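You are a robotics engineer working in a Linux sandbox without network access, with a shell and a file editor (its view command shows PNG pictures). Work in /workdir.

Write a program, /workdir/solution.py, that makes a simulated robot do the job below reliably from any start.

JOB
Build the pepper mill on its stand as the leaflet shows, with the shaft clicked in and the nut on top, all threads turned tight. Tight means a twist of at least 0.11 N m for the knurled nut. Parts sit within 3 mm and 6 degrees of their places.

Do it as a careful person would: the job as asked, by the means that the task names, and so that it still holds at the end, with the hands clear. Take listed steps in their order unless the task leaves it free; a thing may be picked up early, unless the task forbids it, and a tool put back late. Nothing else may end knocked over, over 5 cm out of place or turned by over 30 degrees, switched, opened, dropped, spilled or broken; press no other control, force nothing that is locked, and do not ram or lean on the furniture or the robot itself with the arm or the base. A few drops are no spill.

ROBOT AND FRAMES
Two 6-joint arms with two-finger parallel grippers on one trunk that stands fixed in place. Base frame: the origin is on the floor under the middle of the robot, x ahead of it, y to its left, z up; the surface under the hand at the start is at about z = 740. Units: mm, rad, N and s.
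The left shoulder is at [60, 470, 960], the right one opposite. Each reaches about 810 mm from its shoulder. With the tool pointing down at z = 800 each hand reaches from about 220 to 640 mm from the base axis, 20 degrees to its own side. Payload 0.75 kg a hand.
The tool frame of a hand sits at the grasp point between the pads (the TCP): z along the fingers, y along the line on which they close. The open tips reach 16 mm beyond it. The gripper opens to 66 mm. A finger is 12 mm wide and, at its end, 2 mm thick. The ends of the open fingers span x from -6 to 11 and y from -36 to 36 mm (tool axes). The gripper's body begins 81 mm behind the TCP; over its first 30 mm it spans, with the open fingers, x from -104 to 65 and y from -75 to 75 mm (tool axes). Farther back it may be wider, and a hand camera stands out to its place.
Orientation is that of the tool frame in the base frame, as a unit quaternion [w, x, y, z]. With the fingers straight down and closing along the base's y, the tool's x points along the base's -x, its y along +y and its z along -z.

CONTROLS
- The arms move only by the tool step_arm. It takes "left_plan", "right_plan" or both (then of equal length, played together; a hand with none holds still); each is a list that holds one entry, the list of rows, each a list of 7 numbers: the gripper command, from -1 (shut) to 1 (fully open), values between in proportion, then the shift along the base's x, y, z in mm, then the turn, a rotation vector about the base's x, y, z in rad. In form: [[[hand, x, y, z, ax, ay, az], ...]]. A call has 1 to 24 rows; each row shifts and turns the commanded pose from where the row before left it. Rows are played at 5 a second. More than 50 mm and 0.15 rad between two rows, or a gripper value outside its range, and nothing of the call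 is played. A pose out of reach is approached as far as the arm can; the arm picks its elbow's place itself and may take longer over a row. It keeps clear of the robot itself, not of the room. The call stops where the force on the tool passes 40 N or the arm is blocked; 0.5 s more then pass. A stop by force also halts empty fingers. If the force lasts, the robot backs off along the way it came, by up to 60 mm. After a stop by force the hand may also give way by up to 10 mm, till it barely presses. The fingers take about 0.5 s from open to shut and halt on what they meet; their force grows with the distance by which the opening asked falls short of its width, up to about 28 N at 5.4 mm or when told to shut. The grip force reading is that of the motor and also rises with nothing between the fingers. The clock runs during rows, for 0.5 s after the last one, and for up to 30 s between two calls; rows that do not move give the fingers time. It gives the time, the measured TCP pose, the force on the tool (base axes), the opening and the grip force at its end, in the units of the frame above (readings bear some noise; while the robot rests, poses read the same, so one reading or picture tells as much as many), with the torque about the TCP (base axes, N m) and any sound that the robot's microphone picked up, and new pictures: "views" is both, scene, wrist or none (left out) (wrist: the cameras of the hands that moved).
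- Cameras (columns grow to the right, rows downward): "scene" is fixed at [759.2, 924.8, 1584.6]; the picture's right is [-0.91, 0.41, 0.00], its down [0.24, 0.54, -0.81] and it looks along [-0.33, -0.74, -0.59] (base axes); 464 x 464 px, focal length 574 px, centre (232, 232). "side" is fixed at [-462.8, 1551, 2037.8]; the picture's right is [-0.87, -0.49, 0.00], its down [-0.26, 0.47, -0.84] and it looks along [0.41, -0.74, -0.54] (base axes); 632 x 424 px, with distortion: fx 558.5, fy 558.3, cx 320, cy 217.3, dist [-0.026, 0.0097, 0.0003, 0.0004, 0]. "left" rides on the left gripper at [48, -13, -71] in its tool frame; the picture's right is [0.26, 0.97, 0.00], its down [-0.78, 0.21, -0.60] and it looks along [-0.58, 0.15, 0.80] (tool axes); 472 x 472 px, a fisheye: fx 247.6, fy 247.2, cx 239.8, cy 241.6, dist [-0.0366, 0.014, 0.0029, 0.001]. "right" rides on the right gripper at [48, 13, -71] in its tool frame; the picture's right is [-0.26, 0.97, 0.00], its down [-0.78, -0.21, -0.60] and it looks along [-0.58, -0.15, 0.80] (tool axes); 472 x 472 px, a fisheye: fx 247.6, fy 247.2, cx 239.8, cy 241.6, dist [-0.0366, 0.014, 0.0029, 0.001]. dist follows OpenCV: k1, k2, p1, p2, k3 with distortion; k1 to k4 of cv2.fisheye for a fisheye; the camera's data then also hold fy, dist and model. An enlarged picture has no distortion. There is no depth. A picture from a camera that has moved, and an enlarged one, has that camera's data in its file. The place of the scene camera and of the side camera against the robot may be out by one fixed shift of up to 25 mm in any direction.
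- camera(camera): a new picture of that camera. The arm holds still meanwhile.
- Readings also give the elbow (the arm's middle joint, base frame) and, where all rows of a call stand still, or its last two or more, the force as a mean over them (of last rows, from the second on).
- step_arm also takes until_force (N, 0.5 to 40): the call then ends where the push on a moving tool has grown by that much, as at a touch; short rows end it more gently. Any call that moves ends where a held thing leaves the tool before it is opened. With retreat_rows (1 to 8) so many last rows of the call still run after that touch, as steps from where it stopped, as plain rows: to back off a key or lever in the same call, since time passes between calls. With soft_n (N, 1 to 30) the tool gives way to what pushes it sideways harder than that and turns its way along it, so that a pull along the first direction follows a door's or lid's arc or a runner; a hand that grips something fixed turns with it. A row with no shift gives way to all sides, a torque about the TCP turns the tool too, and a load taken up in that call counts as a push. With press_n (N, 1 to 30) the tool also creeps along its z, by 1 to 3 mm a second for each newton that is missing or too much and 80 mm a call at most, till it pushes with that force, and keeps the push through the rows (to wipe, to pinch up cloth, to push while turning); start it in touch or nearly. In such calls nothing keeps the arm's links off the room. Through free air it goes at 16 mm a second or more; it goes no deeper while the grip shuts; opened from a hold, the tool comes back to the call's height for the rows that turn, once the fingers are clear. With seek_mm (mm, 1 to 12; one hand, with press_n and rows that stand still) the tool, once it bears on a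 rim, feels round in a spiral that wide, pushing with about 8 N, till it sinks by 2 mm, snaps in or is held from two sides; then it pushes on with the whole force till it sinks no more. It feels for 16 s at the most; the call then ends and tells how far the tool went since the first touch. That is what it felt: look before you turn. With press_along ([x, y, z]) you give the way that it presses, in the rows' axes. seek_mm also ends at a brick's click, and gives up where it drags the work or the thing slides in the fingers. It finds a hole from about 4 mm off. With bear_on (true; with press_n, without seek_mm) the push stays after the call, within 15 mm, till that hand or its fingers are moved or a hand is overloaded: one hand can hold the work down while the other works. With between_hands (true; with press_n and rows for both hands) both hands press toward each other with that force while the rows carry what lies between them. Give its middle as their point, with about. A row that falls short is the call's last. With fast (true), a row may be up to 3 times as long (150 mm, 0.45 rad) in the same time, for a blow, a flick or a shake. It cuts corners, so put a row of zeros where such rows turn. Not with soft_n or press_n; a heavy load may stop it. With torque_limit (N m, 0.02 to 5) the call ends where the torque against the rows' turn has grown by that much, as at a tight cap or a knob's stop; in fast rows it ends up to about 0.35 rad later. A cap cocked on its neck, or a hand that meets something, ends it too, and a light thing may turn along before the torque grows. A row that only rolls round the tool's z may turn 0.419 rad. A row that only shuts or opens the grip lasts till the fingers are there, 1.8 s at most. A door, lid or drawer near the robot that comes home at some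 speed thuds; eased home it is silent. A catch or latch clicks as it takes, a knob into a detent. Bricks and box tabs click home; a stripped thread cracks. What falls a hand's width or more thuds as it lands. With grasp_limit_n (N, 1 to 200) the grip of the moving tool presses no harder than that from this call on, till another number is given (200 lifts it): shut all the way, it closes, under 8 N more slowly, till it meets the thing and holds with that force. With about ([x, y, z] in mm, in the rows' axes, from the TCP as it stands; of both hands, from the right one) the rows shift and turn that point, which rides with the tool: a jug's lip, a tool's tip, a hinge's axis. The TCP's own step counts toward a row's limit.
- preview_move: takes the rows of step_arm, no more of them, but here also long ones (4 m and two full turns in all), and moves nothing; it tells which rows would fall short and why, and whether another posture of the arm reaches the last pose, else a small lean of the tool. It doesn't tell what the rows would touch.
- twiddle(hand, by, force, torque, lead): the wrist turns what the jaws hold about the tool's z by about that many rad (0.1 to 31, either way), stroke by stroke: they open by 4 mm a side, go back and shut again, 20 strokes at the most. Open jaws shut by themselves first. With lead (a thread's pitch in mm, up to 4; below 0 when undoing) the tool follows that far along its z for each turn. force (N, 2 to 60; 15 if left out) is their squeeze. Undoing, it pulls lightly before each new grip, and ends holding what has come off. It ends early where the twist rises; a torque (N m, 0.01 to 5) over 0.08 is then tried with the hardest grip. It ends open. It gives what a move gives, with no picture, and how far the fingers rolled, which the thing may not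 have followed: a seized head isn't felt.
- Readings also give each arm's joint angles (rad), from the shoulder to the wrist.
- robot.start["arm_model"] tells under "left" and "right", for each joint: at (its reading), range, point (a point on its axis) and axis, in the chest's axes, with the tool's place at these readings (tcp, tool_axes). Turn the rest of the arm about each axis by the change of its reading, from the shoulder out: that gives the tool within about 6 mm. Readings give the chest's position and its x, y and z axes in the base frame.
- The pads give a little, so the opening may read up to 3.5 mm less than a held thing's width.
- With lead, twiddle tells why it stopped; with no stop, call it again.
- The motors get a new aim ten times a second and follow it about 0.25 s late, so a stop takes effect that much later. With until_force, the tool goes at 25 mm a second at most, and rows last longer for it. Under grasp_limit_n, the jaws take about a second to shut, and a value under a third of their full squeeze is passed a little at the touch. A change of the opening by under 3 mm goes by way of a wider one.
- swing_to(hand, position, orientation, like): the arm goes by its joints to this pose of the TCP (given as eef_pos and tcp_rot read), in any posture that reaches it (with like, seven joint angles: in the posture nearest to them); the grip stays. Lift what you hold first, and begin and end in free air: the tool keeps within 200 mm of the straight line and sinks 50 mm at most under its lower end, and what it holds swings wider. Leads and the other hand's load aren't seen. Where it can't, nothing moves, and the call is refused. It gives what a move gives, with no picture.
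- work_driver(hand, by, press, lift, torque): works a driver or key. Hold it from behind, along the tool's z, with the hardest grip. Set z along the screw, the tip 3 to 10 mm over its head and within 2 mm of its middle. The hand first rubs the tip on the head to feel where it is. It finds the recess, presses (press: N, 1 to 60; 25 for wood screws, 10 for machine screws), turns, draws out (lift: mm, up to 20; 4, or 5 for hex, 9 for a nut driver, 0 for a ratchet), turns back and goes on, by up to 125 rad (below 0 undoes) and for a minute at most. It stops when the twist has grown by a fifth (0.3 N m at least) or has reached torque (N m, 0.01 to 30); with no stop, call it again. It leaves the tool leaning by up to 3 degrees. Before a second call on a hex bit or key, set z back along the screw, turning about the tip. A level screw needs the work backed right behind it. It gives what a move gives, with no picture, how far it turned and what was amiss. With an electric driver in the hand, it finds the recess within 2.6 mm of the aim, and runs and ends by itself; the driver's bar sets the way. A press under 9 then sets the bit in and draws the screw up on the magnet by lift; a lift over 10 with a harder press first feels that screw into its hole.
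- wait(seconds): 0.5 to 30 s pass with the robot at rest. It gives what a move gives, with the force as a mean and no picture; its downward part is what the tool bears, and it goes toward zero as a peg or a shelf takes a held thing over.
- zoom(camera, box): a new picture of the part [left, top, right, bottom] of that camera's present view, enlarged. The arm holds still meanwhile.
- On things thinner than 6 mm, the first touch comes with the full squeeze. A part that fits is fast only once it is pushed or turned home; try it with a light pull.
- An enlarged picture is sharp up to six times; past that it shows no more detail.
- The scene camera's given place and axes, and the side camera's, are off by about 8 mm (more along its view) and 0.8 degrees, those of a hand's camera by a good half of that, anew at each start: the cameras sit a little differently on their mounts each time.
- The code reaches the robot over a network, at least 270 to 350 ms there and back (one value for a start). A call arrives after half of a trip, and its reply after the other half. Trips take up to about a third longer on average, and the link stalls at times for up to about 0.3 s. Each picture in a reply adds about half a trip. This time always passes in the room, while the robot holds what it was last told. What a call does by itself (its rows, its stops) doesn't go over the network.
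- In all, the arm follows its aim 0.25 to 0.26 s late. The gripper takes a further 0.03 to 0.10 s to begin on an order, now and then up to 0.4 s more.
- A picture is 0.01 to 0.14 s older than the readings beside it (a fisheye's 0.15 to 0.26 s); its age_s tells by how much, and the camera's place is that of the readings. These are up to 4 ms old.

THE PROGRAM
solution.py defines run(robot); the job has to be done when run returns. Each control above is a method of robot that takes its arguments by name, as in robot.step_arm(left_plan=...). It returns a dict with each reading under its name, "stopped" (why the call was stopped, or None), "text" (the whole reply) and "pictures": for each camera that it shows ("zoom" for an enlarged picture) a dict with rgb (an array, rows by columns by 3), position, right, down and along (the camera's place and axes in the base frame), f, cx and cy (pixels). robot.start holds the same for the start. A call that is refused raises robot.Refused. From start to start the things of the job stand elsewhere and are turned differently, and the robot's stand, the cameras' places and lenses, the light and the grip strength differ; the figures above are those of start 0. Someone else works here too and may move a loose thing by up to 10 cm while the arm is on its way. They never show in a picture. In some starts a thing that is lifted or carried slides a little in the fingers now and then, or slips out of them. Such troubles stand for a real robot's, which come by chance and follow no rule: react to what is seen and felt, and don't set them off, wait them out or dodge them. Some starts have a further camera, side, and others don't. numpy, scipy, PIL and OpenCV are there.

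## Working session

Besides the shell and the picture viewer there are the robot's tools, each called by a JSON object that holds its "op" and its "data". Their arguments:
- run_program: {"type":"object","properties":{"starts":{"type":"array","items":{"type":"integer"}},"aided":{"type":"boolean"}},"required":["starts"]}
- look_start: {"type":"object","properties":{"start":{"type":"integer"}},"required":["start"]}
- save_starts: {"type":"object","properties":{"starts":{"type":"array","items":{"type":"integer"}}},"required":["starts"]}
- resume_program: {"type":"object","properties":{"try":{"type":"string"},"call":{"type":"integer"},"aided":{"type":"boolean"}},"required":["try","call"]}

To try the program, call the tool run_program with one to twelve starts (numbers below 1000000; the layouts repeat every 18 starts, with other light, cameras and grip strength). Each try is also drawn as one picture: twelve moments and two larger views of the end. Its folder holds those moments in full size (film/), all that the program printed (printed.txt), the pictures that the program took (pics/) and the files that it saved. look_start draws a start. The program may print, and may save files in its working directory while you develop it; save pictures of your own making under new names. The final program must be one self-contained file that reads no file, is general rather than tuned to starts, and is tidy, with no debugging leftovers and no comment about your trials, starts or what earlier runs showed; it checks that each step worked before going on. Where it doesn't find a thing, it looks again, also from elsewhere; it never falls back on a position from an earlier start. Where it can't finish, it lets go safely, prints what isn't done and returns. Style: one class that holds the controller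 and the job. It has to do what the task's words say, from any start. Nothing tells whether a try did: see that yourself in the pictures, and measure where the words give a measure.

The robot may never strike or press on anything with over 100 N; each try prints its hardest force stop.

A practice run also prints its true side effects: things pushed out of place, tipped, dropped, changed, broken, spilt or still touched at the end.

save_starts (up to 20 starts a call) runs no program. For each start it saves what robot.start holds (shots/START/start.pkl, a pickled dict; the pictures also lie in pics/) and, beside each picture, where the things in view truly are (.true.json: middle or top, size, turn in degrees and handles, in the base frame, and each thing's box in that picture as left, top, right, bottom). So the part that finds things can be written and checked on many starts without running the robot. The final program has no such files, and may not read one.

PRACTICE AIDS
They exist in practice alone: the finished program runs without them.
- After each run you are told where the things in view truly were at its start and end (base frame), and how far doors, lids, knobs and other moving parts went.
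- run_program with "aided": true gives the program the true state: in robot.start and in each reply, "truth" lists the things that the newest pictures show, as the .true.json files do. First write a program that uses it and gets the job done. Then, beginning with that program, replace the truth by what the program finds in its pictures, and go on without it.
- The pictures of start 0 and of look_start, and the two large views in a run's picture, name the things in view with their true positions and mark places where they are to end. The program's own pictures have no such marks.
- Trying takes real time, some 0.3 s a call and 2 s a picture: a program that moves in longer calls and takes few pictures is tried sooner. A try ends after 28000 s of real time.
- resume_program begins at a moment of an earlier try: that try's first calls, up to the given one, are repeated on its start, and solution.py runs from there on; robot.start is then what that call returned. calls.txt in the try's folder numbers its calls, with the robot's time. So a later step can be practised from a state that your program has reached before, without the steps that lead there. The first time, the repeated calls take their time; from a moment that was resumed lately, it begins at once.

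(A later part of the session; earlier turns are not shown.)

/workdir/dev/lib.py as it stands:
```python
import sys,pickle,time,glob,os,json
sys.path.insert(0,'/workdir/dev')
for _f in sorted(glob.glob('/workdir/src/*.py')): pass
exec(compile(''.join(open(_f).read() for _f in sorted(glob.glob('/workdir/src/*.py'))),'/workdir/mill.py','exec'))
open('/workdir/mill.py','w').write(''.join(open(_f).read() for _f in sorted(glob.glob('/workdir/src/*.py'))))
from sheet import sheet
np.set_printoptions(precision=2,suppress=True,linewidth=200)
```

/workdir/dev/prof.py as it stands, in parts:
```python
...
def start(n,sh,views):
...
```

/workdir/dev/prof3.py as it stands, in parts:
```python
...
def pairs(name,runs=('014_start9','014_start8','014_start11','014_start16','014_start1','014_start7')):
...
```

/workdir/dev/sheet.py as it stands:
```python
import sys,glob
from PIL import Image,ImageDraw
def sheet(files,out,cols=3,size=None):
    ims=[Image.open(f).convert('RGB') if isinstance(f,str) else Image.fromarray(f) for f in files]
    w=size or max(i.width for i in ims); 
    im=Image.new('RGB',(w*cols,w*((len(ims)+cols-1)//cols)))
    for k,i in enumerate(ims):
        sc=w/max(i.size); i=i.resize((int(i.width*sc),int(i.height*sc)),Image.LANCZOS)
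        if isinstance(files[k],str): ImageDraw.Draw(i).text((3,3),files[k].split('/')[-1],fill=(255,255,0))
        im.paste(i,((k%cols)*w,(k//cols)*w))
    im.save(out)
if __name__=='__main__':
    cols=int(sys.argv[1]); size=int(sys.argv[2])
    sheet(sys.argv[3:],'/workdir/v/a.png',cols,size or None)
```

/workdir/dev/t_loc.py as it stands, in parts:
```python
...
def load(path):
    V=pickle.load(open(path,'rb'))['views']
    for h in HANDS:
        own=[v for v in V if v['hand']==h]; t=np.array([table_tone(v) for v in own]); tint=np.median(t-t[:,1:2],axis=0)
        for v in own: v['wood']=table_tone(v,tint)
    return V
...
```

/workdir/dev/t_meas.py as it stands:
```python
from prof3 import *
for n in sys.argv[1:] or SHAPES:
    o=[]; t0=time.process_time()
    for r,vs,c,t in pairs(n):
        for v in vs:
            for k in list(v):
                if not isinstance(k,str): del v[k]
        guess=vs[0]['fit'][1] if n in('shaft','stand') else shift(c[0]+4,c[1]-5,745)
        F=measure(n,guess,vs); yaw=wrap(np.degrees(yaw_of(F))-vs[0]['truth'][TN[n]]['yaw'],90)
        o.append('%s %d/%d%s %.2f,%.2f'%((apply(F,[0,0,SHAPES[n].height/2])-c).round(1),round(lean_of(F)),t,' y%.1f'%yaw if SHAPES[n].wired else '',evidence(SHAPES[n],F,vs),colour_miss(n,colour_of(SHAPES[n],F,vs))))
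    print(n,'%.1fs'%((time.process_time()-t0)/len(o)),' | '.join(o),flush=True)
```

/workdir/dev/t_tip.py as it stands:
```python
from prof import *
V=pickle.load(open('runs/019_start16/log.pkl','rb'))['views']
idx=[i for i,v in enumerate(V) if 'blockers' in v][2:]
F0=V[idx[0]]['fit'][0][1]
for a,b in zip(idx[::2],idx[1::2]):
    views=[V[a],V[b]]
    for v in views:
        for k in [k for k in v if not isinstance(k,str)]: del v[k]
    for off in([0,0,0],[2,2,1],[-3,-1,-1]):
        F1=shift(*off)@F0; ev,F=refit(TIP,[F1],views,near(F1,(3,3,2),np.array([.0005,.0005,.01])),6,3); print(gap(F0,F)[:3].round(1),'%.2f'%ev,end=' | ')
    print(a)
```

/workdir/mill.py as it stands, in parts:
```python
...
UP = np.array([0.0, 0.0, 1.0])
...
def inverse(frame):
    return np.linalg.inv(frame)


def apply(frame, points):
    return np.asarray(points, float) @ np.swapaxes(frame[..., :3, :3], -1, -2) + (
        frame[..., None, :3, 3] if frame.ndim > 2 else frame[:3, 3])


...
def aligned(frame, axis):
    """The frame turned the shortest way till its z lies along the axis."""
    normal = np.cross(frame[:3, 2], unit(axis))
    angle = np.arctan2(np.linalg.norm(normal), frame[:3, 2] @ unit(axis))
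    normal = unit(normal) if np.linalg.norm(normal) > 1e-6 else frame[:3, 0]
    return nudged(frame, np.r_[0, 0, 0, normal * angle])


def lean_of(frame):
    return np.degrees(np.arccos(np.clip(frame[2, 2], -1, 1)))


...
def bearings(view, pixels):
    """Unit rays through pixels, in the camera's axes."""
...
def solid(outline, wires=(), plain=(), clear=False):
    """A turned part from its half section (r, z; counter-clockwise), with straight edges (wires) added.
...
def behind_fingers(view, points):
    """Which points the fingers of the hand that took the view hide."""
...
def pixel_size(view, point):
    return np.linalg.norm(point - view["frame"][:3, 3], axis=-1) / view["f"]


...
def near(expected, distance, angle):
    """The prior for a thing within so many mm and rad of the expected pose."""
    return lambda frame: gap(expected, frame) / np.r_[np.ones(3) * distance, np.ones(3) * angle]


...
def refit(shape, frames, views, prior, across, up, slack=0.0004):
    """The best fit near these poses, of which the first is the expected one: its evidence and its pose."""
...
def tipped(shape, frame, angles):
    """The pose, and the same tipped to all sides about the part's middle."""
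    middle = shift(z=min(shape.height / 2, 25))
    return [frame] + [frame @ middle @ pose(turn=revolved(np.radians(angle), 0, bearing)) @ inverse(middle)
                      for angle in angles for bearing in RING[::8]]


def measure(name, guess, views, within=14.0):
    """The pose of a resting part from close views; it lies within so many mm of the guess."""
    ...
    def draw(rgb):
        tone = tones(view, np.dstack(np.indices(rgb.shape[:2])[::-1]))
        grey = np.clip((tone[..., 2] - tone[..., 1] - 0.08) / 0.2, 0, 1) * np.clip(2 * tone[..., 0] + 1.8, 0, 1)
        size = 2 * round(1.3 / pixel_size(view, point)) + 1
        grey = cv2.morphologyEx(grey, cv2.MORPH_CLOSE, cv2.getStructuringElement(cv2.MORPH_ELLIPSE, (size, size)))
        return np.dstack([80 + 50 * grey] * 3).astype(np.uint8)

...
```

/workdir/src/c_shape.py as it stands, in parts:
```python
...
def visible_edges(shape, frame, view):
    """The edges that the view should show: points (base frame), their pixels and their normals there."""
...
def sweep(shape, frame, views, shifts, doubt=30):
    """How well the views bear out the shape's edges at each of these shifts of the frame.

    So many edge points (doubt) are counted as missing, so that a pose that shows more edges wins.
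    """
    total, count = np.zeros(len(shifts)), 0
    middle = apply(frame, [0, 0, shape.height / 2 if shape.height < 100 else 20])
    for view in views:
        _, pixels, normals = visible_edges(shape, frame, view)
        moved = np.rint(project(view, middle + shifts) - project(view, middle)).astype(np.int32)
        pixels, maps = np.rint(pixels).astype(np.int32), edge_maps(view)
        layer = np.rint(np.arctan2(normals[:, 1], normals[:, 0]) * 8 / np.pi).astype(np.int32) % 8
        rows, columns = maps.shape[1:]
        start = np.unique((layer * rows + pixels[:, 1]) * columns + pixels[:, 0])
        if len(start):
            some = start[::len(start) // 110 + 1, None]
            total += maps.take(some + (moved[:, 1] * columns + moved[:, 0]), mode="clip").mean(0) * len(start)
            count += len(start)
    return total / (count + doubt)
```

```bash
cd /workdir && python3 - <<'E'
import re
s=open('src/c_shape.py').read()
s=s.replace('''    middle = apply(frame, [0, 0, shape.height / 2 if shape.height < 100 else 20])
    for view in views:
        _, pixels, normals = visible_edges(shape, frame, view)
        moved =''','''    for view in views:
        points, pixels, normals = visible_edges(shape, frame, view)
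        if len(points) == 0:
            continue
        middle = points.mean(0)
        moved =''')
s=s.replace('''        if len(start):
            some = start[::len(start) // 110 + 1, None]
            total += maps.take(some + (moved[:, 1] * columns + moved[:, 0]), mode="clip").mean(0) * len(start)
            count += len(start)
''','''        some = start[::len(start) // 110 + 1, None]
        total += maps.take(some + (moved[:, 1] * columns + moved[:, 0]), mode="clip").mean(0) * len(start)
        count += len(start)
''')
open('src/c_shape.py','w').write(s)
E
python3 dev/t_tip.py; python3 - <<'E'
import json,glob
for t in json.load(open(glob.glob('/workdir/shots/7/pics/*scene.true.json')[0])): print(t)
E
cat dev/prof.py dev/prof3.py
```

```text
[-0. -0. -0.] 0.23 | [-0.  0. -0.] 0.23 | [-0. -0. -0.] 0.24 | 15
[-0.1 -0.   0.3] 0.27 | [-0.  -0.   0.3] 0.27 | [-0.1 -0.   0.3] 0.27 | 23
[-1.5 -0.2  1.1] 0.27 | [-1.5 -0.2  1.1] 0.27 | [-1.5 -0.2  1.1] 0.27 | 31
[-1.5 -0.5  0.3] 0.28 | [-1.5 -0.5  0.3] 0.29 | [-1.5 -0.5  0.2] 0.29 | 39
[ 0.1 -0.1 -0.1] 0.22 | [ 0.1 -0.1 -0.1] 0.23 | [ 0.1 -0.1 -0.1] 0.24 | 47
[-1.4 -0.6 -0.9] 0.26 | [-1.4 -0.6 -0.9] 0.26 | [-1.4 -0.6 -1. ] 0.26 | 55
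[-1.2 -1.5 -0.6] 0.18 | [-1.2 -1.5 -0.6] 0.18 | [-1.2 -1.5 -0.7] 0.18 | 63
[ 0.5  0.7 -2.2] 0.14 | [ 0.4  0.7 -2. ] 0.15 | [ 0.6  0.7 -2.4] 0.14 | 71
time_s
things
import sys; sys.path.insert(0,'/workdir/dev')
from lib import *
def draw(v,shape,frame,k=1,color=(0,255,0),im=None):
    if im is None: im=cv2.resize((255*(v['rgb']/255.)**.75).astype(np.uint8),None,fx=k,fy=k,interpolation=cv2.INTER_CUBIC)
    P,px,n=visible_edges(shape,frame,v)
    for p in (px+.5)*k-.5: cv2.circle(im,tuple(np.round(p*8).astype(int).tolist()),7,color,-1,cv2.LINE_AA,3)
    return im
G={
'foot':[16.7,0,27.5,0,28,4,28.1,14,28.2,25,27.4,32,25.7,35,23.5,36,20.3,36,20.3,40,19.3,41,16.7,41],
'band':[16.5,5,21,5,21,0,25,0,26.8,3,27.5,7,26.8,11,25,14,20.5,14,20.5,18.2,19.7,19,16.5,19],
'waist':[16.5,5,21,5,21,0,26.5,0,24.3,10,23.3,22.5,24.3,35,26.5,45,20.5,45,20.5,49.2,19.7,50,16.5,50],
'window':[16.5,5,21,5,21,0,27,0,27,24,20.5,24,20.5,29,16.5,29],
'shoulder':[16.5,5,21,5,21,0,26.5,0,27.7,5,28,10,27,18,25,25,23,29,21.5,30,16.5,30],
'head':[4,5,14,5,14,0,21,0,25.5,7,27.7,14,28,20,26.3,28,22.5,35,17,41,10,44.7,4,46],
'bush':[4,0,16.2,0,16.2,9,19.5,9,19.5,15.5,19,16,4,16],
'plate':[3,0,13,0,13,3,6.5,3,6.5,12,3,12],
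'nut':[2.5,0,11,0,11,12,9,15.5,5,17.3,0,18,0,10,2.5,10],
'ring':[9,0,15,0,16,1,16,13,15,14,10,14,9,13],
'spring':[4.4,0,6,0,6,22,4.4,22],
}
IDX={'foot':[0,1,2,3],'shoulder':[4,5,6,7,8],'window':[9,10,11,12,13],'head':[14],'waist':[19,20,21,22],'nut':[23,24,25,26],'band':[28,29,31],'plate':[36,37,38],'bush':[39,40,41],'spring':[49,50,51,52],'ring':[53,54,55,56]}
def mk(n,o): return solid(o,clear=n=='window',plain=(5,) if n=='plate' else ())
def small(v,k):
    w=dict(v); w.pop('slopes',0); w.pop('maps',0); w['rgb']=cv2.resize(v['rgb'],None,fx=1/k,fy=1/k,interpolation=cv2.INTER_AREA)
    for key in('f','fy','cx','cy'):
        if key in w: w[key]=v[key]/k
    return w
def start(n,sh,views):
    c=np.array(views[0]['truth'][views[0]['name']]['centre']); best=(-1,)
    g=np.arange(-12,12.1,1); S=np.array([(x,y,z) for x in g for y in g for z in(-2,0,2)])
    sv=[small(v,4) for v in views]
    for t,a in [(0,0)]+([(19,a) for a in range(0,360,20)] if n=='waist' else []):
        F=pose(c,np.radians(t)*np.array([np.cos(np.radians(a)),np.sin(np.radians(a)),0]))@shift(z=-sh.height/2)
        s=sweep(sh,F,sv,S)
        if s.max()>best[0]: best=(s.max(),shift(*S[s.argmax()])@F)
    return best[1],c
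if __name__=='__main__':
    V=pickle.load(open('runs/012_start9/log.pkl','rb'))['views']; out=[]; R={}
    for n in sys.argv[1:]:
        views=[V[i] for i in IDX[n]]; o=np.reshape(G[n],(-1,2)).astype(float); sh=mk(n,o)
        F,c=start(n,sh,views); t=time.time(); F,s=fit(sh,F,views); print(n,'%.2f'%s,apply(F,[0,0,sh.height/2])-c,'lean %.1f'%lean_of(F),'%.2fs'%(time.time()-t))
        Fs=[F]*len(views)
        for rnd,reach in enumerate((.6,.4,.3,.25)):
            F0=F
            Fs=[fit(sh,f,[v],lambda p:gap(F0,p)/[.4,.4,.4,.006,.006,1],(.6,.4,.3))[0] for f,v in zip(Fs,views)]
            def score(o):
                sh=mk(n,o); tot=[]
                for f,v in zip(Fs,views):
                    P,px,nn=visible_edges(sh,f,v); tot.append(edge_pull(v,px,nn,reach/pixel_size(v,P.mean(0)))[1])
                return np.concatenate(tot).mean()
            cur=score(o); o0=np.reshape(G[n],(-1,2))
            for col in(0,1):
                for val in np.unique(o0[:,col]):
                    if val==0: continue
                    m=o0[:,col]==val; base=o.copy()
                    for dlt in np.array([-2,-1,-.4,.4,1,2])*reach:
                        o2=base.copy(); o2[m,col]+=dlt; s=score(o2)
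                        if s>cur+.002: cur,o=s,o2
            sh=mk(n,o); F,s=fit(sh,F,views)
        print('  ->%.2f %.2f'%(s,cur),apply(F,[0,0,sh.height/2])-c,'lean %.1f'%lean_of(F),[round(x,1) for x in o.ravel().tolist()]); R[n]=o
        out+=[draw(views[i],sh,Fs[i]) for i in(0,-1)]
    sheet(out,'v/a.png',4,472)
from prof import *
from devrun import TN
def pairs(name,runs=('014_start9','014_start8','014_start11','014_start16','014_start1','014_start7')):
    out=[]
    for r in runs:
        V=pickle.load(open(f'runs/{r}/log.pkl','rb'))['views']; vs=[v for v in V if v.get('fit',[0])[0]==name]
        good=[v for v in V if v.get('fit',[0])[0] in('bush','shoulder','band','ring') and vs and v['hand']==vs[0]['hand']]
        if len(vs)==2 and not (r,name) in(('014_start16','foot'),('014_start7','nut')):
            c=np.array(vs[0]['truth'][TN[name]]['centre'])
            w=np.array([1/(100+np.linalg.norm(v['fit'][1][:3,3]-c))**2 for v in good])
            bias=w@np.array([apply(v['fit'][1],[0,0,SHAPES[v['fit'][0]].height/2])-v['truth'][TN[v['fit'][0]]]['centre'] for v in good])/w.sum()
            out.append((r,vs,c+bias,vs[0]['truth'][TN[name]]['tilt']))
    return out
G.update(nut=[2.5,1.2,3.7,0,6.7,0,6.7,3,10.9,3,10.9,12.8,10.2,13,8.5,16.5,4.6,17.6,0,18,0,12,2.5,12],
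 ring=[9.5,.5,10,0,15.5,0,16,.5,16,13.5,15.5,14,10,14,9.5,13.5],
 plate=[2.8,0,13,0,13,3,6.9,3,6.9,11.6,6.5,12,2.8,12],
 head=[4.05,5,14,5,14,0,20.5,0,24.8,5.1,27.25,12,28,19,27.3,27,24.5,34,20,40,14.5,44.3,9,46,4.05,46])
if __name__=='__main__':
  ims=[]
  for n in sys.argv[1:]:
    o0=np.reshape(G[n],(-1,2)).astype(float); o=o0.copy(); mk=lambda o:solid(o,plain=(len(o)-1,) if n=='plate' else ())
    sh=mk(o); D=[]
    for r,vs,c,t in pairs(n):
        if t in(0,180):
            F=pose(c,[np.radians(t),0,0])@shift(z=-sh.height/2); F0=F; F=fit(sh,F,vs,lambda f:gap(F0,f)/[2,2,1.5,.004,.004,1])[0]; D+=[[v,F] for v in vs]
    for reach in(.5,.35,.25,.2):
        for d in D: F0=d[1]; d[1]=fit(sh,F0,[d[0]],lambda p:gap(F0,p)/[.4,.4,.4,.003,.003,1],(.5,.3))[0]
        def score(o):
            sh=mk(o); tot=[]
            for v,f in D:
                P,px,nn=visible_edges(sh,f,v); tot.append(edge_pull(v,px,nn,max(reach/pixel_size(v,P.mean(0)),.8))[1])
            return np.concatenate(tot).mean()
        cur=score(o)
        for col in(0,1):
            for val in np.unique(o0[:,col]):
                if val==0 or(col==1 and val==o0[:,1].max()): continue
                m=o0[:,col]==val; base=o.copy()
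                for dlt in np.array([-2,-1,-.4,.4,1,2])*reach:
                    o2=base.copy(); o2[m,col]+=dlt; s=score(o2)
                    if s>cur+.002: cur,o=s,o2
        sh=mk(o)
    print(n,'%.2f'%cur,[round(x,1) for x in o.ravel().tolist()],flush=True)
    for v,f in D[:4]:
        c=middle_of(sh,f); p=project(v,c); k=2 if sh.radius<20 else 1; im=draw(v,sh,f,k); x,y=np.clip((p*k).astype(int)-236,0,472*(k-1)); ims.append(im[y:y+472,x:x+472])
  sheet(ims,'v/a.png',4,400)
```

```bash
cd /workdir && time python3 dev/t_meas.py 2>&1 | cut -c1-700
```

```text
stand 0.7s [-0.6  0.9  1.7] 0/0 y0.1 0.40,0.22 | [-1.6  0.5  0.1] 0/0 y0.1 0.38,0.13 | [-0.7  2.1  1.8] 0/0 y-0.5 0.39,0.64 | [-0.1  0.3  1.4] 0/0 y0.2 0.40,0.02 | [ 2.9 -0.5  0.6] 0/0 y0.3 0.40,0.40
shaft 2.0s [-0.  -1.6 -1.9] 0/0 y-3.4 0.49,2.31 | [-1.6  1.6 -1.1] 1/0 y-16.2 0.37,0.50 | [-1.7  2.1 -1.6] 1/0 y14.2 0.39,1.94 | [-0.3  2.  -1.2] 1/0 y-17.3 0.40,0.84 | [ 0.5  0.8 -0.8] 0/0 y12.0 0.44,0.38 | [ 2.6 -0.4  0.4] 108/108 y5.0 0.45,3.62
ring 1.0s [-0.2  0.   1. ] 0/0 0.40,0.17 | [-0.1  0.1  1. ] 0/0 0.38,0.13 | [ 0.1 -0.2  1. ] 0/0 0.37,0.13 | [0.1 0.1 1. ] 0/0 0.41,0.19 | [-0.2 -0.   0.5] 38/39 0.37,0.19 | [-0.1 -0.1  0.9] 0/0 0.36,0.15
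spring 0.8s [-0.7 -0.1 -1. ] 0/0 0.29,0.59 | [-1.4 -1.2  0.6] 1/0 0.25,0.13 | [ 0.3  0.2 -0.3] 90/90 0.11,0.93 | [ 0.2 -0.2 -0.8] 0/0 0.29,0.43 | [-0.1  0.3 -0. ] 0/0 0.29,0.61 | [ 0.7  0.7 -0.5] 0/0 0.28,0.37
foot 1.0s [-0.5  0.3  0.2] 0/0 0.35,0.11 | [ 1.1 -0.   0.3] 16/17 0.33,0.11 | [-2.  -1.   0.1] 0/0 0.35,0.31 | [-0.2 -0.6  0.5] 0/0 0.35,0.88 | [-4.1  0.4  0.3] 0/0 0.35,0.35
band 1.3s [-0.   0.1 -0. ] 0/0 0.37,0.07 | [ 0.1 -0.1  0.1] 0/0 0.36,0.02 | [0.1 0.1 0.1] 12/13 0.29,0.47 | [-0.1 -0.1 -0.1] 0/0 0.33,0.59 | [ 0.   0.  -0.2] 0/0 0.36,0.78 | [-0.1 -0.3  0.1] 0/0 0.35,0.28
waist 1.2s [ 0.7 -0.9 -0.8] 19/19 0.28,0.17 | [ 0.9 -1.2 -0.8] 0/0 0.22,0.25 | [-0.2  0.9 -1. ] 0/0 0.39,1.53 | [ 1.  -1.  -2.2] 0/0 0.39,0.78 | [ 0.1  0.2 -1.8] 0/0 0.38,0.89 | [ 1.5  0.7 -1.5] 15/14 0.38,1.54
window 1.3s [-0.5 -0.8  0.2] 0/0 0.27,0.57 | [ 0.3 -1.1  1. ] 0/0 0.26,0.03 | [-0.3  0.1 -0.3] 10/13 0.17,0.78 | [ 1.2  0.2 -0. ] 0/0 0.19,0.44 | [-0.1 -0.2 -2.3] 18/18 0.29,0.41 | [-2.3  3.  -0.9] 0/0 0.27,0.77
shoulder 1.1s [0.  0.1 0.1] 0/0 0.24,0.20 | [-0.  0.  0.] 0/0 0.33,2.17 | [ 0.   0.1 -0.2] 0/0 0.35,0.45 | [0.2 0.1 0.1] 0/0 0.31,1.46 | [-0.  0.  0.] 16/16 0.27,1.49 | [ 0.1  0.3 -0.1] 0/0 0.34,0.92
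bush 0.9s [-0.1 -0.2  0. ] 0/0 0.32,0.73 | [-0.1  0.1  0. ] 31/31 0.33,0.49 | [-0.2  0.1 -0.1] 0/0 0.33,0.28 | [ 0.2 -0.3 -0.1] 0/0 0.33,0.55 | [ 0.3  0.3 -0.1] 0/0 0.35,0.21 | [-0.1  0.1  0. ] 0/0 0.30,0.18
plate 0.9s [ 0.6 -0.3  0.8] 0/0 y0.0 0.34,1.48 | [-1.4  0.  -0.2] 0/0 y-0.3 0.33,1.87 | [-0.5  1.1  0.2] 0/0 y0.0 0.32,1.45 | [ 0.2 -1.   0.4] 42/42 y-8.7 0.34,0.54 | [ 0.1 -0.1 -0.1] 0/0 y-0.2 0.35,1.95 | [0.8 0.2 1.5] 0/0 y-0.2 0.34,1.29
head 1.0s [ 0.1 -0.8  0.7] 1/0 0.32,1.19 | [-0.  -1.3  0.5] 0/0 0.27,0.17 | [-1.1 -0.1  0.5] 0/0 0.30,0.25 | [0.1 0.6 2. ] 0/0 0.29,1.29 | [0.7 0.7 0.6] 16/16 0.29,0.06 | [ 2.3  1.4 -0.2] 1/0 0.31,0.99
nut 1.2s [-0.1 -0.9  0.7] 0/0 0.25,1.24 | [-0.5  0.2  0.4] 180/180 0.29,0.98 | [ 0.5  0.7 -0. ] 0/0 0.24,0.50 | [-0.4 -0.7  0.5] 0/0 0.23,1.45 | [-0.4  0.2  1.1] 0/0 0.24,0.66
real	1m29.556s
user	1m19.517s
sys	0m4.212s
```

```bash
cd /workdir && python3 - <<'E'
import json,glob
for t in json.load(open(glob.glob('/workdir/shots/7/pics/*scene.true.json')[0]))['things']: print(t)
E
grep -v "^\[.*step_arm\|swing_to\|zoom \[" runs/019_start16/log.txt | cut -c1-200 | sed -n '1,200p' | grep -i -A22 "===== shoulder"
```

```text
{'name': 'mill stand', 'centre': [448.0, 75.0, 751.0], 'size': [140.0, 110.0, 22.0], 'yaw': 26.0, 'tilt': 0, 'foot_top_z': [740.0, 762.0], 'box': [198, 240, 266, 303]}
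{'name': 'grinding ring', 'centre': [360.0, -72.0, 747.0], 'size': [32.0, 32.0, 14.0], 'yaw': 160.0, 'tilt': 0, 'foot_top_z': [740.0, 754.0], 'box': [210, 327, 224, 342]}
{'name': 'mill spring', 'centre': [647.0, -283.0, 751.0], 'size': [12.0, 12.0, 22.0], 'yaw': -111.0, 'tilt': 0, 'foot_top_z': [740.0, 762.0], 'box': [369, 377, 376, 385]}
{'name': 'mill foot', 'centre': [441.0, 593.0, 760.0], 'size': [56.0, 56.0, 41.0], 'yaw': -37.0, 'tilt': 0, 'foot_top_z': [740.0, 781.0], 'box': [167, 125, 185, 142]}
{'name': 'mill band', 'centre': [458.0, 378.0, 759.0], 'size': [55.0, 55.0, 19.0], 'yaw': 91.0, 'tilt': 0, 'foot_top_z': [750.0, 769.0], 'box': [191, 172, 211, 189]}
{'name': 'mill waist', 'centre': [557.0, 240.0, 771.0], 'size': [53.0, 53.0, 50.0], 'yaw': -79.0, 'tilt': 14, 'foot_top_z': [739.0, 803.0], 'box': [240, 193, 260, 217]}
{'name': 'mill window', 'centre': [633.0, 549.0, 754.0], 'size': [54.0, 54.0, 29.0], 'yaw': 42.0, 'tilt': 0, 'foot_top_z': [740.0, 769.0], 'box': [230, 119, 247, 137]}
{'name': 'mill shoulder', 'centre': [535.0, 324.0, 765.0], 'size': [56.0, 56.0, 30.0], 'yaw': 1.0, 'tilt': 0, 'foot_top_z': [750.0, 780.0], 'box': [223, 176, 242, 196]}
{'name': 'guide bush', 'centre': [637.0, -69.0, 748.0], 'size': [39.0, 39.0, 16.0], 'yaw': -14.0, 'tilt': 0, 'foot_top_z': [740.0, 756.0], 'box': [317, 289, 334, 305]}
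{'name': 'drive plate', 'centre': [589.0, -265.0, 756.0], 'size': [26.0, 26.0, 12.0], 'yaw': -62.0, 'tilt': 0, 'foot_top_z': [750.0, 762.0], 'box': [338, 376, 351, 388]}
{'name': 'mill head', 'centre': [636.0, 115.0, 763.0], 'size': [56.0, 56.0, 46.0], 'yaw': 85.0, 'tilt': 0, 'foot_top_z': [740.0, 785.0], 'box': [284, 224, 306, 247]}
{'name': 'mill shaft', 'centre': [271.0, -139.0, 735.0], 'size': [52.0, 52.0, 220.0], 'yaw': -83.0, 'tilt': 108, 'foot_top_z': [674.0, 795.0], 'box': [147, 343, 232, 404]}
{'name': 'knurled nut', 'centre': [628.0, -363.0, 749.0], 'size': [22.0, 22.0, 18.0], 'yaw': -22.0, 'tilt': 0, 'foot_top_z': [740.0, 758.0], 'box': [377, 416, 389, 428]}
{'name': 'mill works board', 'centre': [505.0, -210.0, 751.0], 'size': [300.0, 180.0, 22.0], 'yaw': -90.0, 'tilt': 0, 'foot_top_z': [740.0, 762.0], 'box': [239, 301, 366, 456]}
{'name': 'mill body board', 'centre': [505.0, 410.0, 745.0], 'size': [300.0, 180.0, 10.0], 'yaw': -90.0, 'tilt': 0, 'foot_top_z': [740.0, 750.0], 'box': [172, 130, 258, 215]}
[308 500s] ===== shoulder e[ 2.5 -0.6 -2.1] lean 0.1/0 score 0.32
[308 500s] plan 3.8 left [ 4.15  4.15 18.92] lean 42
[310 504s] pick shoulder moved [-0.1 -0.2  0.   0.  -0.   0. ] 0.33774404696491367
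[314 511s] at grip left [448.9 255.7 766.6] [ 0.2  0.1 -0.2 -0.1 -0.1  0. ] F [-7.2, 1.7, 3.3] M [0.1, -0.25, 0.25] o 66.1 0.0
[315 513s] shut left [448.3 255.6 766.3] [-0.4  0.  -0.5 -0.2  0.1 -0.1] F [-7.5, 1.1, 4.0] M [0.0, -0.09, 0.03] o 54.6 33.1
[316 515s] lifted left [447.8 255.4 808.8]  F [10.7, -4.1, -6.5] M [0.05, -0.28, 0.22] o 54.6 33.4
[317 515s] in hand shoulder [-1.56 -0.26  1.15 -0.53  0.67  0.  ] 0.82 0.37
[317 515s] CHECKPOINT held_shoulder
[321 522s] in hand shoulder [-0.08  0.05 -0.29  0.06  0.12  0.  ] 0.81 0.41
[324 525s] sight [-3.26 -2.1  -4.86  0.   -0.   -0.01] 0.08 0.02
[332 536s] above shoulder [-0.  -0.2 88.   0.   0.2 -0.1] F [-0.1, 0.1, -6.6] o 54.6 true [-13.   0.  88.] tilt 1 yaw 161.0
[333 538s] lower 79 shoulder [-0.4 -0.2 77.6  0.1  0.3 -0. ] F [2.2, -1.9, 3.9] o 54.6 true [-13.   0.  78.] tilt 1 yaw 161.0
[334 540s] lower 73 shoulder [-0.  -0.4 72.   0.1  0.3 -0. ] F [0.9, -1.8, 4.5] o 54.6 true [-13.  -1.  72.] tilt 1 yaw 161.0
[335 542s] lower 64 shoulder [-0.6 -0.2 63.   0.2  0.3 -0.1] F [0.5, -3.0, 4.3] o 54.6 true [-13.   0.  63.] tilt 1 yaw 161.0
[336 544s] lower 12 shoulder [-0.4 -1.  11.   0.1  0.3 -0.1] F [0.6, -3.6, 4.9] o 54.6 true [-13.  -1.  11.] tilt 1 yaw 161.0
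[338 548s] down shoulder [ 1.8 -1.1  3.1 -0.4 -0.6 -0.3] F [-0.7, -0.3, 9.2] o 54.6 true [-11.  -1.   3.] tilt 0 yaw 160.0
[339 553s] home shoulder [ 2.  -0.7  2.6 -0.4 -0.6  0.1] F [-4.4, 11.3, 6.1] o 54.6 true [-11.  -1.   3.] tilt 2 yaw 161.0
[343 558s] left [('stand', [368.0, 14.0, 751.0], 0), ('window', [365.0, 14.0, 875.0], 0), ('shoulder', [357.0, 13.0, 903.0], 9)]
[343 558s] CHECKPOINT put_shoulder
[353 572s] ===== bush e[ 0.6 -0.9 -0. ] lean 0.1/0 score 0.35
[353 572s] plan 4.8 right [-4.8   3.21 25.7 ] lean 40
[357 579s] pick bush moved [-1.29  0.1  -2.47  0.04  0.02  0.  ] 0.3483540692667323
[360 585s] at grip right [ 569.2 -529.1  764.4] [-0.2 -0.1  1.4 -0.1 -0.  -0. ] F [-11.0, 3.1, 4.6] M [0.07, 0.14, 0.18] o 54.9 0.1
```

```bash
cd /workdir && rm -f v/a.png && python3 - <<'E'
import sys; sys.path.insert(0,'dev')
from prof3 import *
ims=[]
for r,vs,c,t in pairs('shaft'):
    for v in vs[:1 if t==0 else 2]:
        F=v['fit'][1]; F=measure('shaft',F,vs)
        ims.append(draw(v,SHAPES['shaft'],F))
sheet(ims,'v/a.png',4,440)
E
```

```text
(no output)
```

View /workdir/v/a.png

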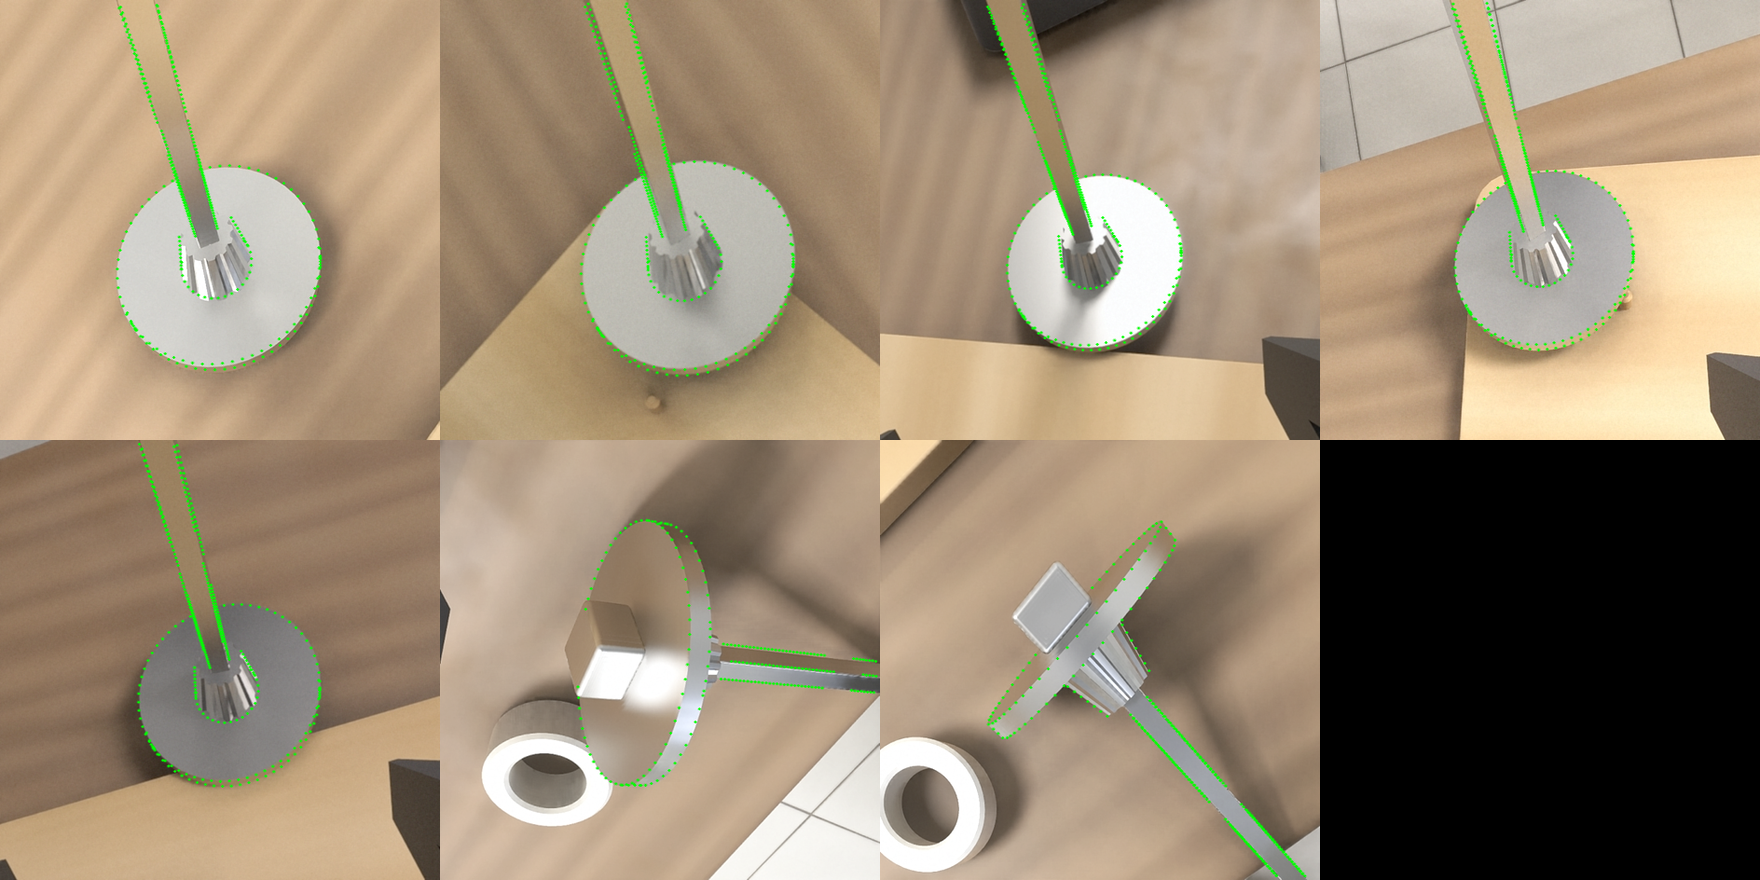

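```bash
cd /workdir && rm -f v/a.png && python3 - <<'E'
import sys; sys.path.insert(0,'dev')
from prof import *
ims=[]
for run in ('017_start16','017_start9','018_start9','019_start16','019_start9'):
    V=pickle.load(open(f'runs/{run}/log.pkl','rb'))['views']
    for i,v in enumerate(V):
        f=v.get('fit')
        if 'before' in v and f[0][0]=='spring':
            print(run,i,v['truth']['mill spring']['tilt'],lean_of(v['before']),v['opening']); ims.append((255*(v['rgb']/255.)**.8).astype(np.uint8))
sheet(ims,'v/a.png',3,560)
E
```

```text
019_start16 21 4 6.278117373095832 10.8
019_start16 22 6 0.10275558621479208 10.8
019_start9 21 4 7.0181809629907095 10.9
019_start9 22 9 0.21668217459205139 10.9
```

View /workdir/v/a.png

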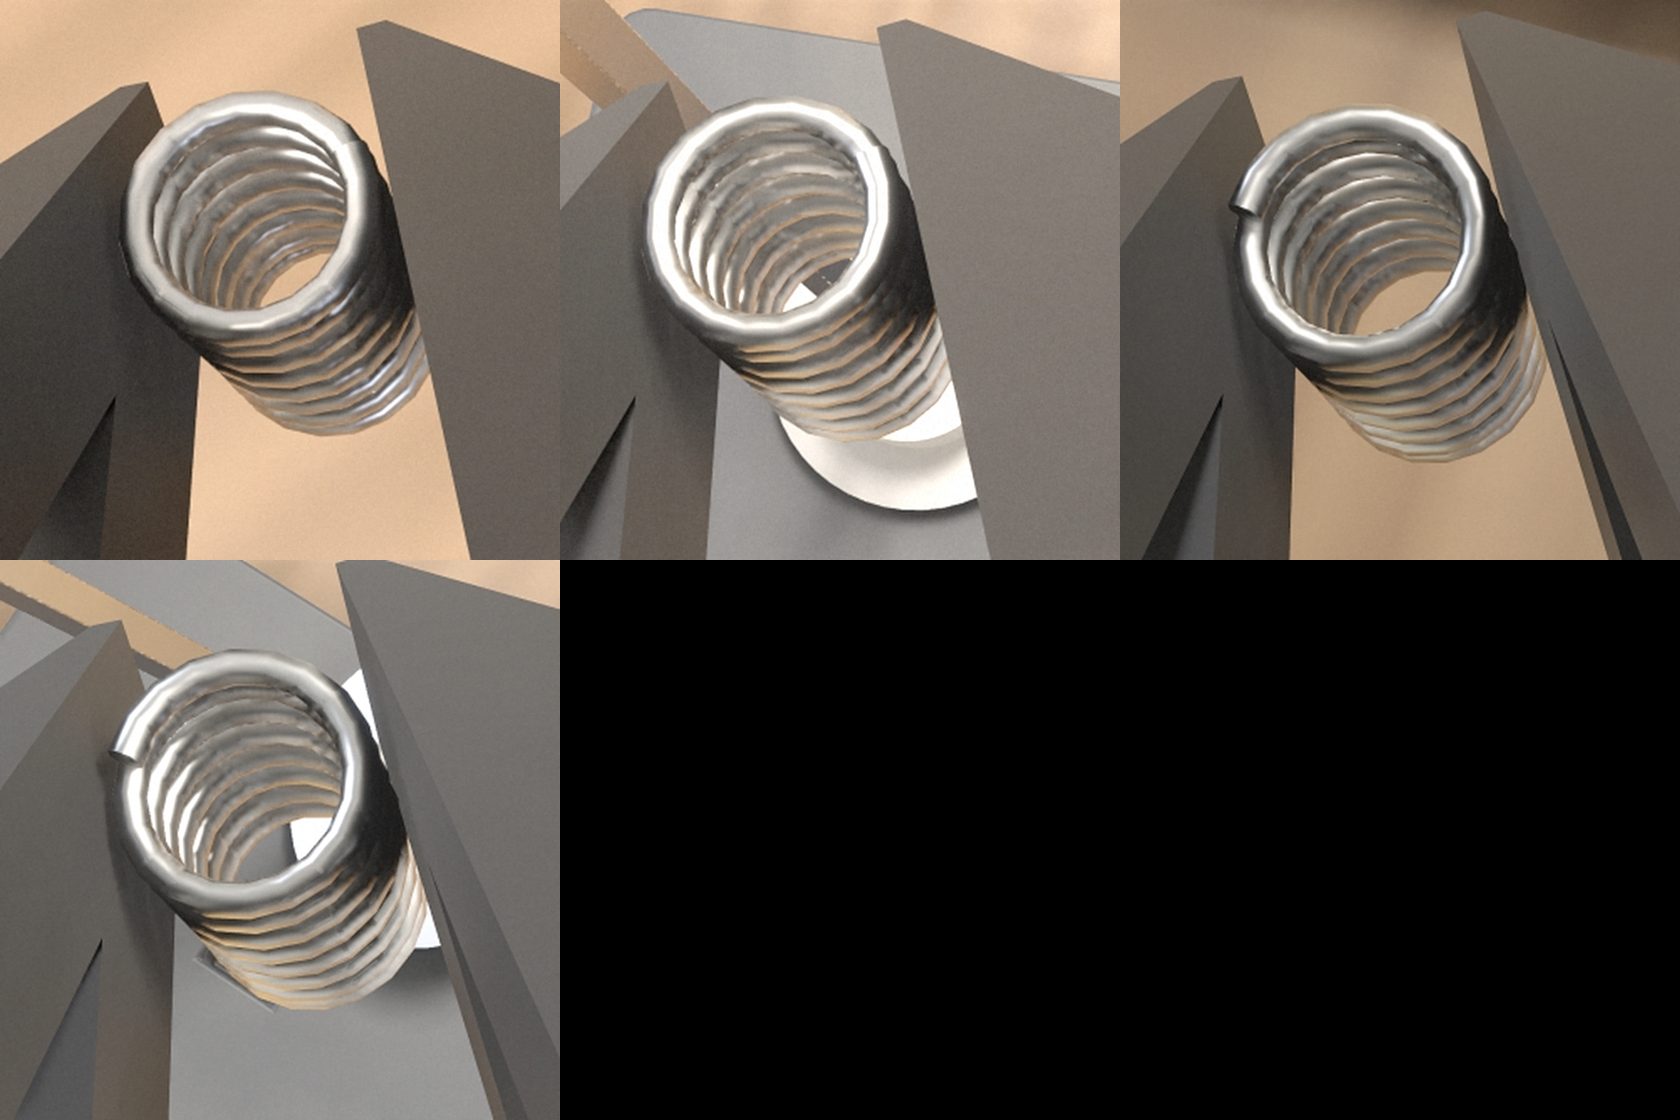

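```bash
cd /workdir && rm -f v/a.png && cat > dev/t_spr2.py <<'E'
from prof import *
def coil(r0,r1,z0,z1):
    w=(r1-r0)/2; a=np.radians(np.arange(0,181,30)); m=(r0+r1)/2
    return solid(np.r_[np.c_[m-w*np.cos(a),z0+w-w*np.sin(a)],np.c_[m+w*np.cos(a),z1-w+w*np.sin(a)]])
D=[]
for run in ('019_start16','019_start9'):
    V=pickle.load(open(f'runs/{run}/log.pkl','rb'))['views']
    for i in(21,22):
        v=V[i]
        for k in [k for k in v if not isinstance(k,str)]: del v[k]
        D.append(v)
for g in [(4.5,6,.3,21.7),(4.6,6,.6,21.4),(4.4,5.9,0,22),(4.6,6.1,0,22),(4.3,5.8,.3,21.7)]:
    sh=coil(*g); ims=[]; o=[]
    for v in D:
        b=aligned(v['before'],UP)
        ev,F=refit(sh,tipped(sh,b,[6]),[v],near(b,(2,2,1.5),.1),4,3)
        o.append('%.2f lean %.1f/%d %s'%(ev,lean_of(F),v['truth']['mill spring']['tilt'],apply(inverse(v['tool'])@F,[0,0,13]).round(1)))
        ims.append(draw(v,sh,F))
    print(g,' | '.join(o))
    if g==(4.5,6,.3,21.7): sheet(ims,'v/a.png',4,440)
E
python3 dev/t_spr2.py
```

```text
(4.5, 6, 0.3, 21.7) 0.14 lean 3.1/4 [-3.8 -0.6 12.2] | 0.15 lean 3.1/6 [-2.9 -0.5 11.1] | 0.19 lean 8.3/4 [-1.4  1.3  9. ] | 0.16 lean 4.5/9 [-1.2  0.9  9.6]
(4.6, 6, 0.6, 21.4) 0.14 lean 4.0/4 [-3.5 -0.7 12.1] | 0.15 lean 1.8/6 [-3.  -0.9 11.8] | 0.18 lean 7.8/4 [-1.5  1.2  9.3] | 0.15 lean 0.9/9 [-1.6  1.5  8. ]
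(4.4, 5.9, 0, 22) 0.13 lean 6.5/4 [-2.9 -1.2 12. ] | 0.15 lean 1.4/6 [-2.3 -0.6 10.4] | 0.15 lean 10.7/4 [-1.8  1.2  8.7] | 0.19 lean 3.6/9 [-1.6  0.7 10.2]
(4.6, 6.1, 0, 22) 0.14 lean 5.9/4 [-1.7 -2.  11.8] | 0.13 lean 2.4/6 [-2.   0.2  9.2] | 0.19 lean 8.8/4 [-1.8  1.3  9.5] | 0.17 lean 1.3/9 [-2.   1.3  9. ]
(4.3, 5.8, 0.3, 21.7) 0.13 lean 2.5/4 [-2.5 -0.5 10.6] | 0.15 lean 2.7/6 [-1.7 -0.3  9.1] | 0.18 lean 10.9/4 [-1.   1.4  7.5] | 0.16 lean 0.8/9 [-1.9  1.2  8.9]
```

View /workdir/v/a.png

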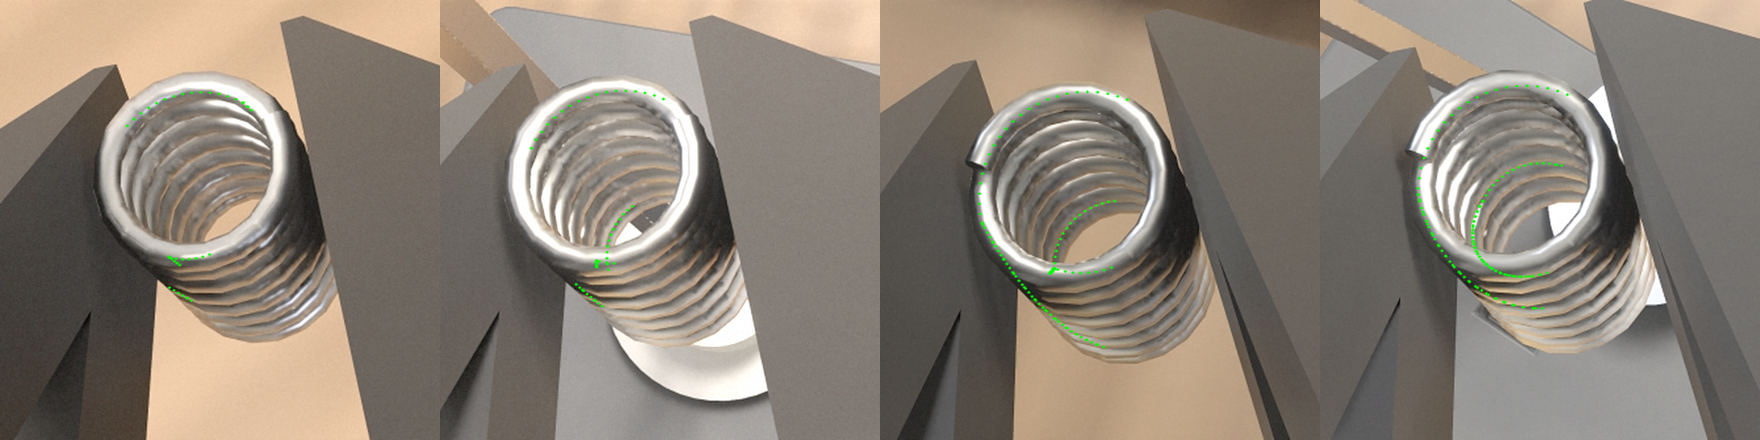

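```bash
cd /workdir && rm -f v/a.png && cat > dev/t_spr3.py <<'E'
from prof import *
import lib
def coil(r0,r1,z0,z1):
    w=(r1-r0)/2; a=np.radians(np.arange(0,181,30)); m=(r0+r1)/2
    return solid(np.r_[np.c_[m-w*np.cos(a),z0+w-w*np.sin(a)],np.c_[m+w*np.cos(a),z1-w+w*np.sin(a)]])
D=[]
for run in ('019_start16','019_start9'):
    V=pickle.load(open(f'runs/{run}/log.pkl','rb'))['views']
    for i in(21,22):
        v=V[i]
        for k in [k for k in v if not isinstance(k,str)]: del v[k]
        D.append(v)
sh=coil(4.5,6,.3,21.7); ims=[]; ims2=[]
for v in D:
    b=v['before']; print(apply(inverse(v['tool'])@b,[0,0,13]).round(1),v['rgb'].shape,pixel_size(v,b[:3,3]))
    w=dict(v,opening=60); im=draw(w,sh,b)
    px=np.dstack(np.meshgrid(np.arange(472),np.arange(472))); m=behind_fingers(v,apply(v['frame'],bearings(v,px)*300))
    cv2.drawContours(im,cv2.findContours(m.astype(np.uint8),cv2.RETR_LIST,cv2.CHAIN_APPROX_NONE)[0],-1,(255,0,0),1); ims.append(im)
    b=aligned(b,UP); ev,F=refit(sh,tipped(sh,b,[6]),[w],near(b,(2,2,1.5),.1),5,5); ims2.append(draw(w,sh,F))
    print('%.2f lean %.1f/%d %s'%(ev,lean_of(F),v['truth']['mill spring']['tilt'],apply(inverse(v['tool'])@F,[0,0,13]).round(1)))
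sheet(ims+ims2,'v/a.png',4,440)
E
python3 dev/t_spr3.py
```

```text
[-1.4 -1.2  9.8] (472, 472, 3) 0.06735583168445572
0.26 lean 9.8/4 [-2.1 -0.7 10.7]
[-2.   0.2  9.5] (472, 472, 3) 0.0670299160438503
0.25 lean 4.8/6 [-1.4 -0.7 10.1]
[-0.4  0.6  9.2] (472, 472, 3) 0.06559013645648504
0.24 lean 7.6/4 [-2.   1.2  9.9]
[-1.3  0.9  9.1] (472, 472, 3) 0.06577977774319105
0.25 lean 0.5/9 [-1.6  0.9 10.8]
```

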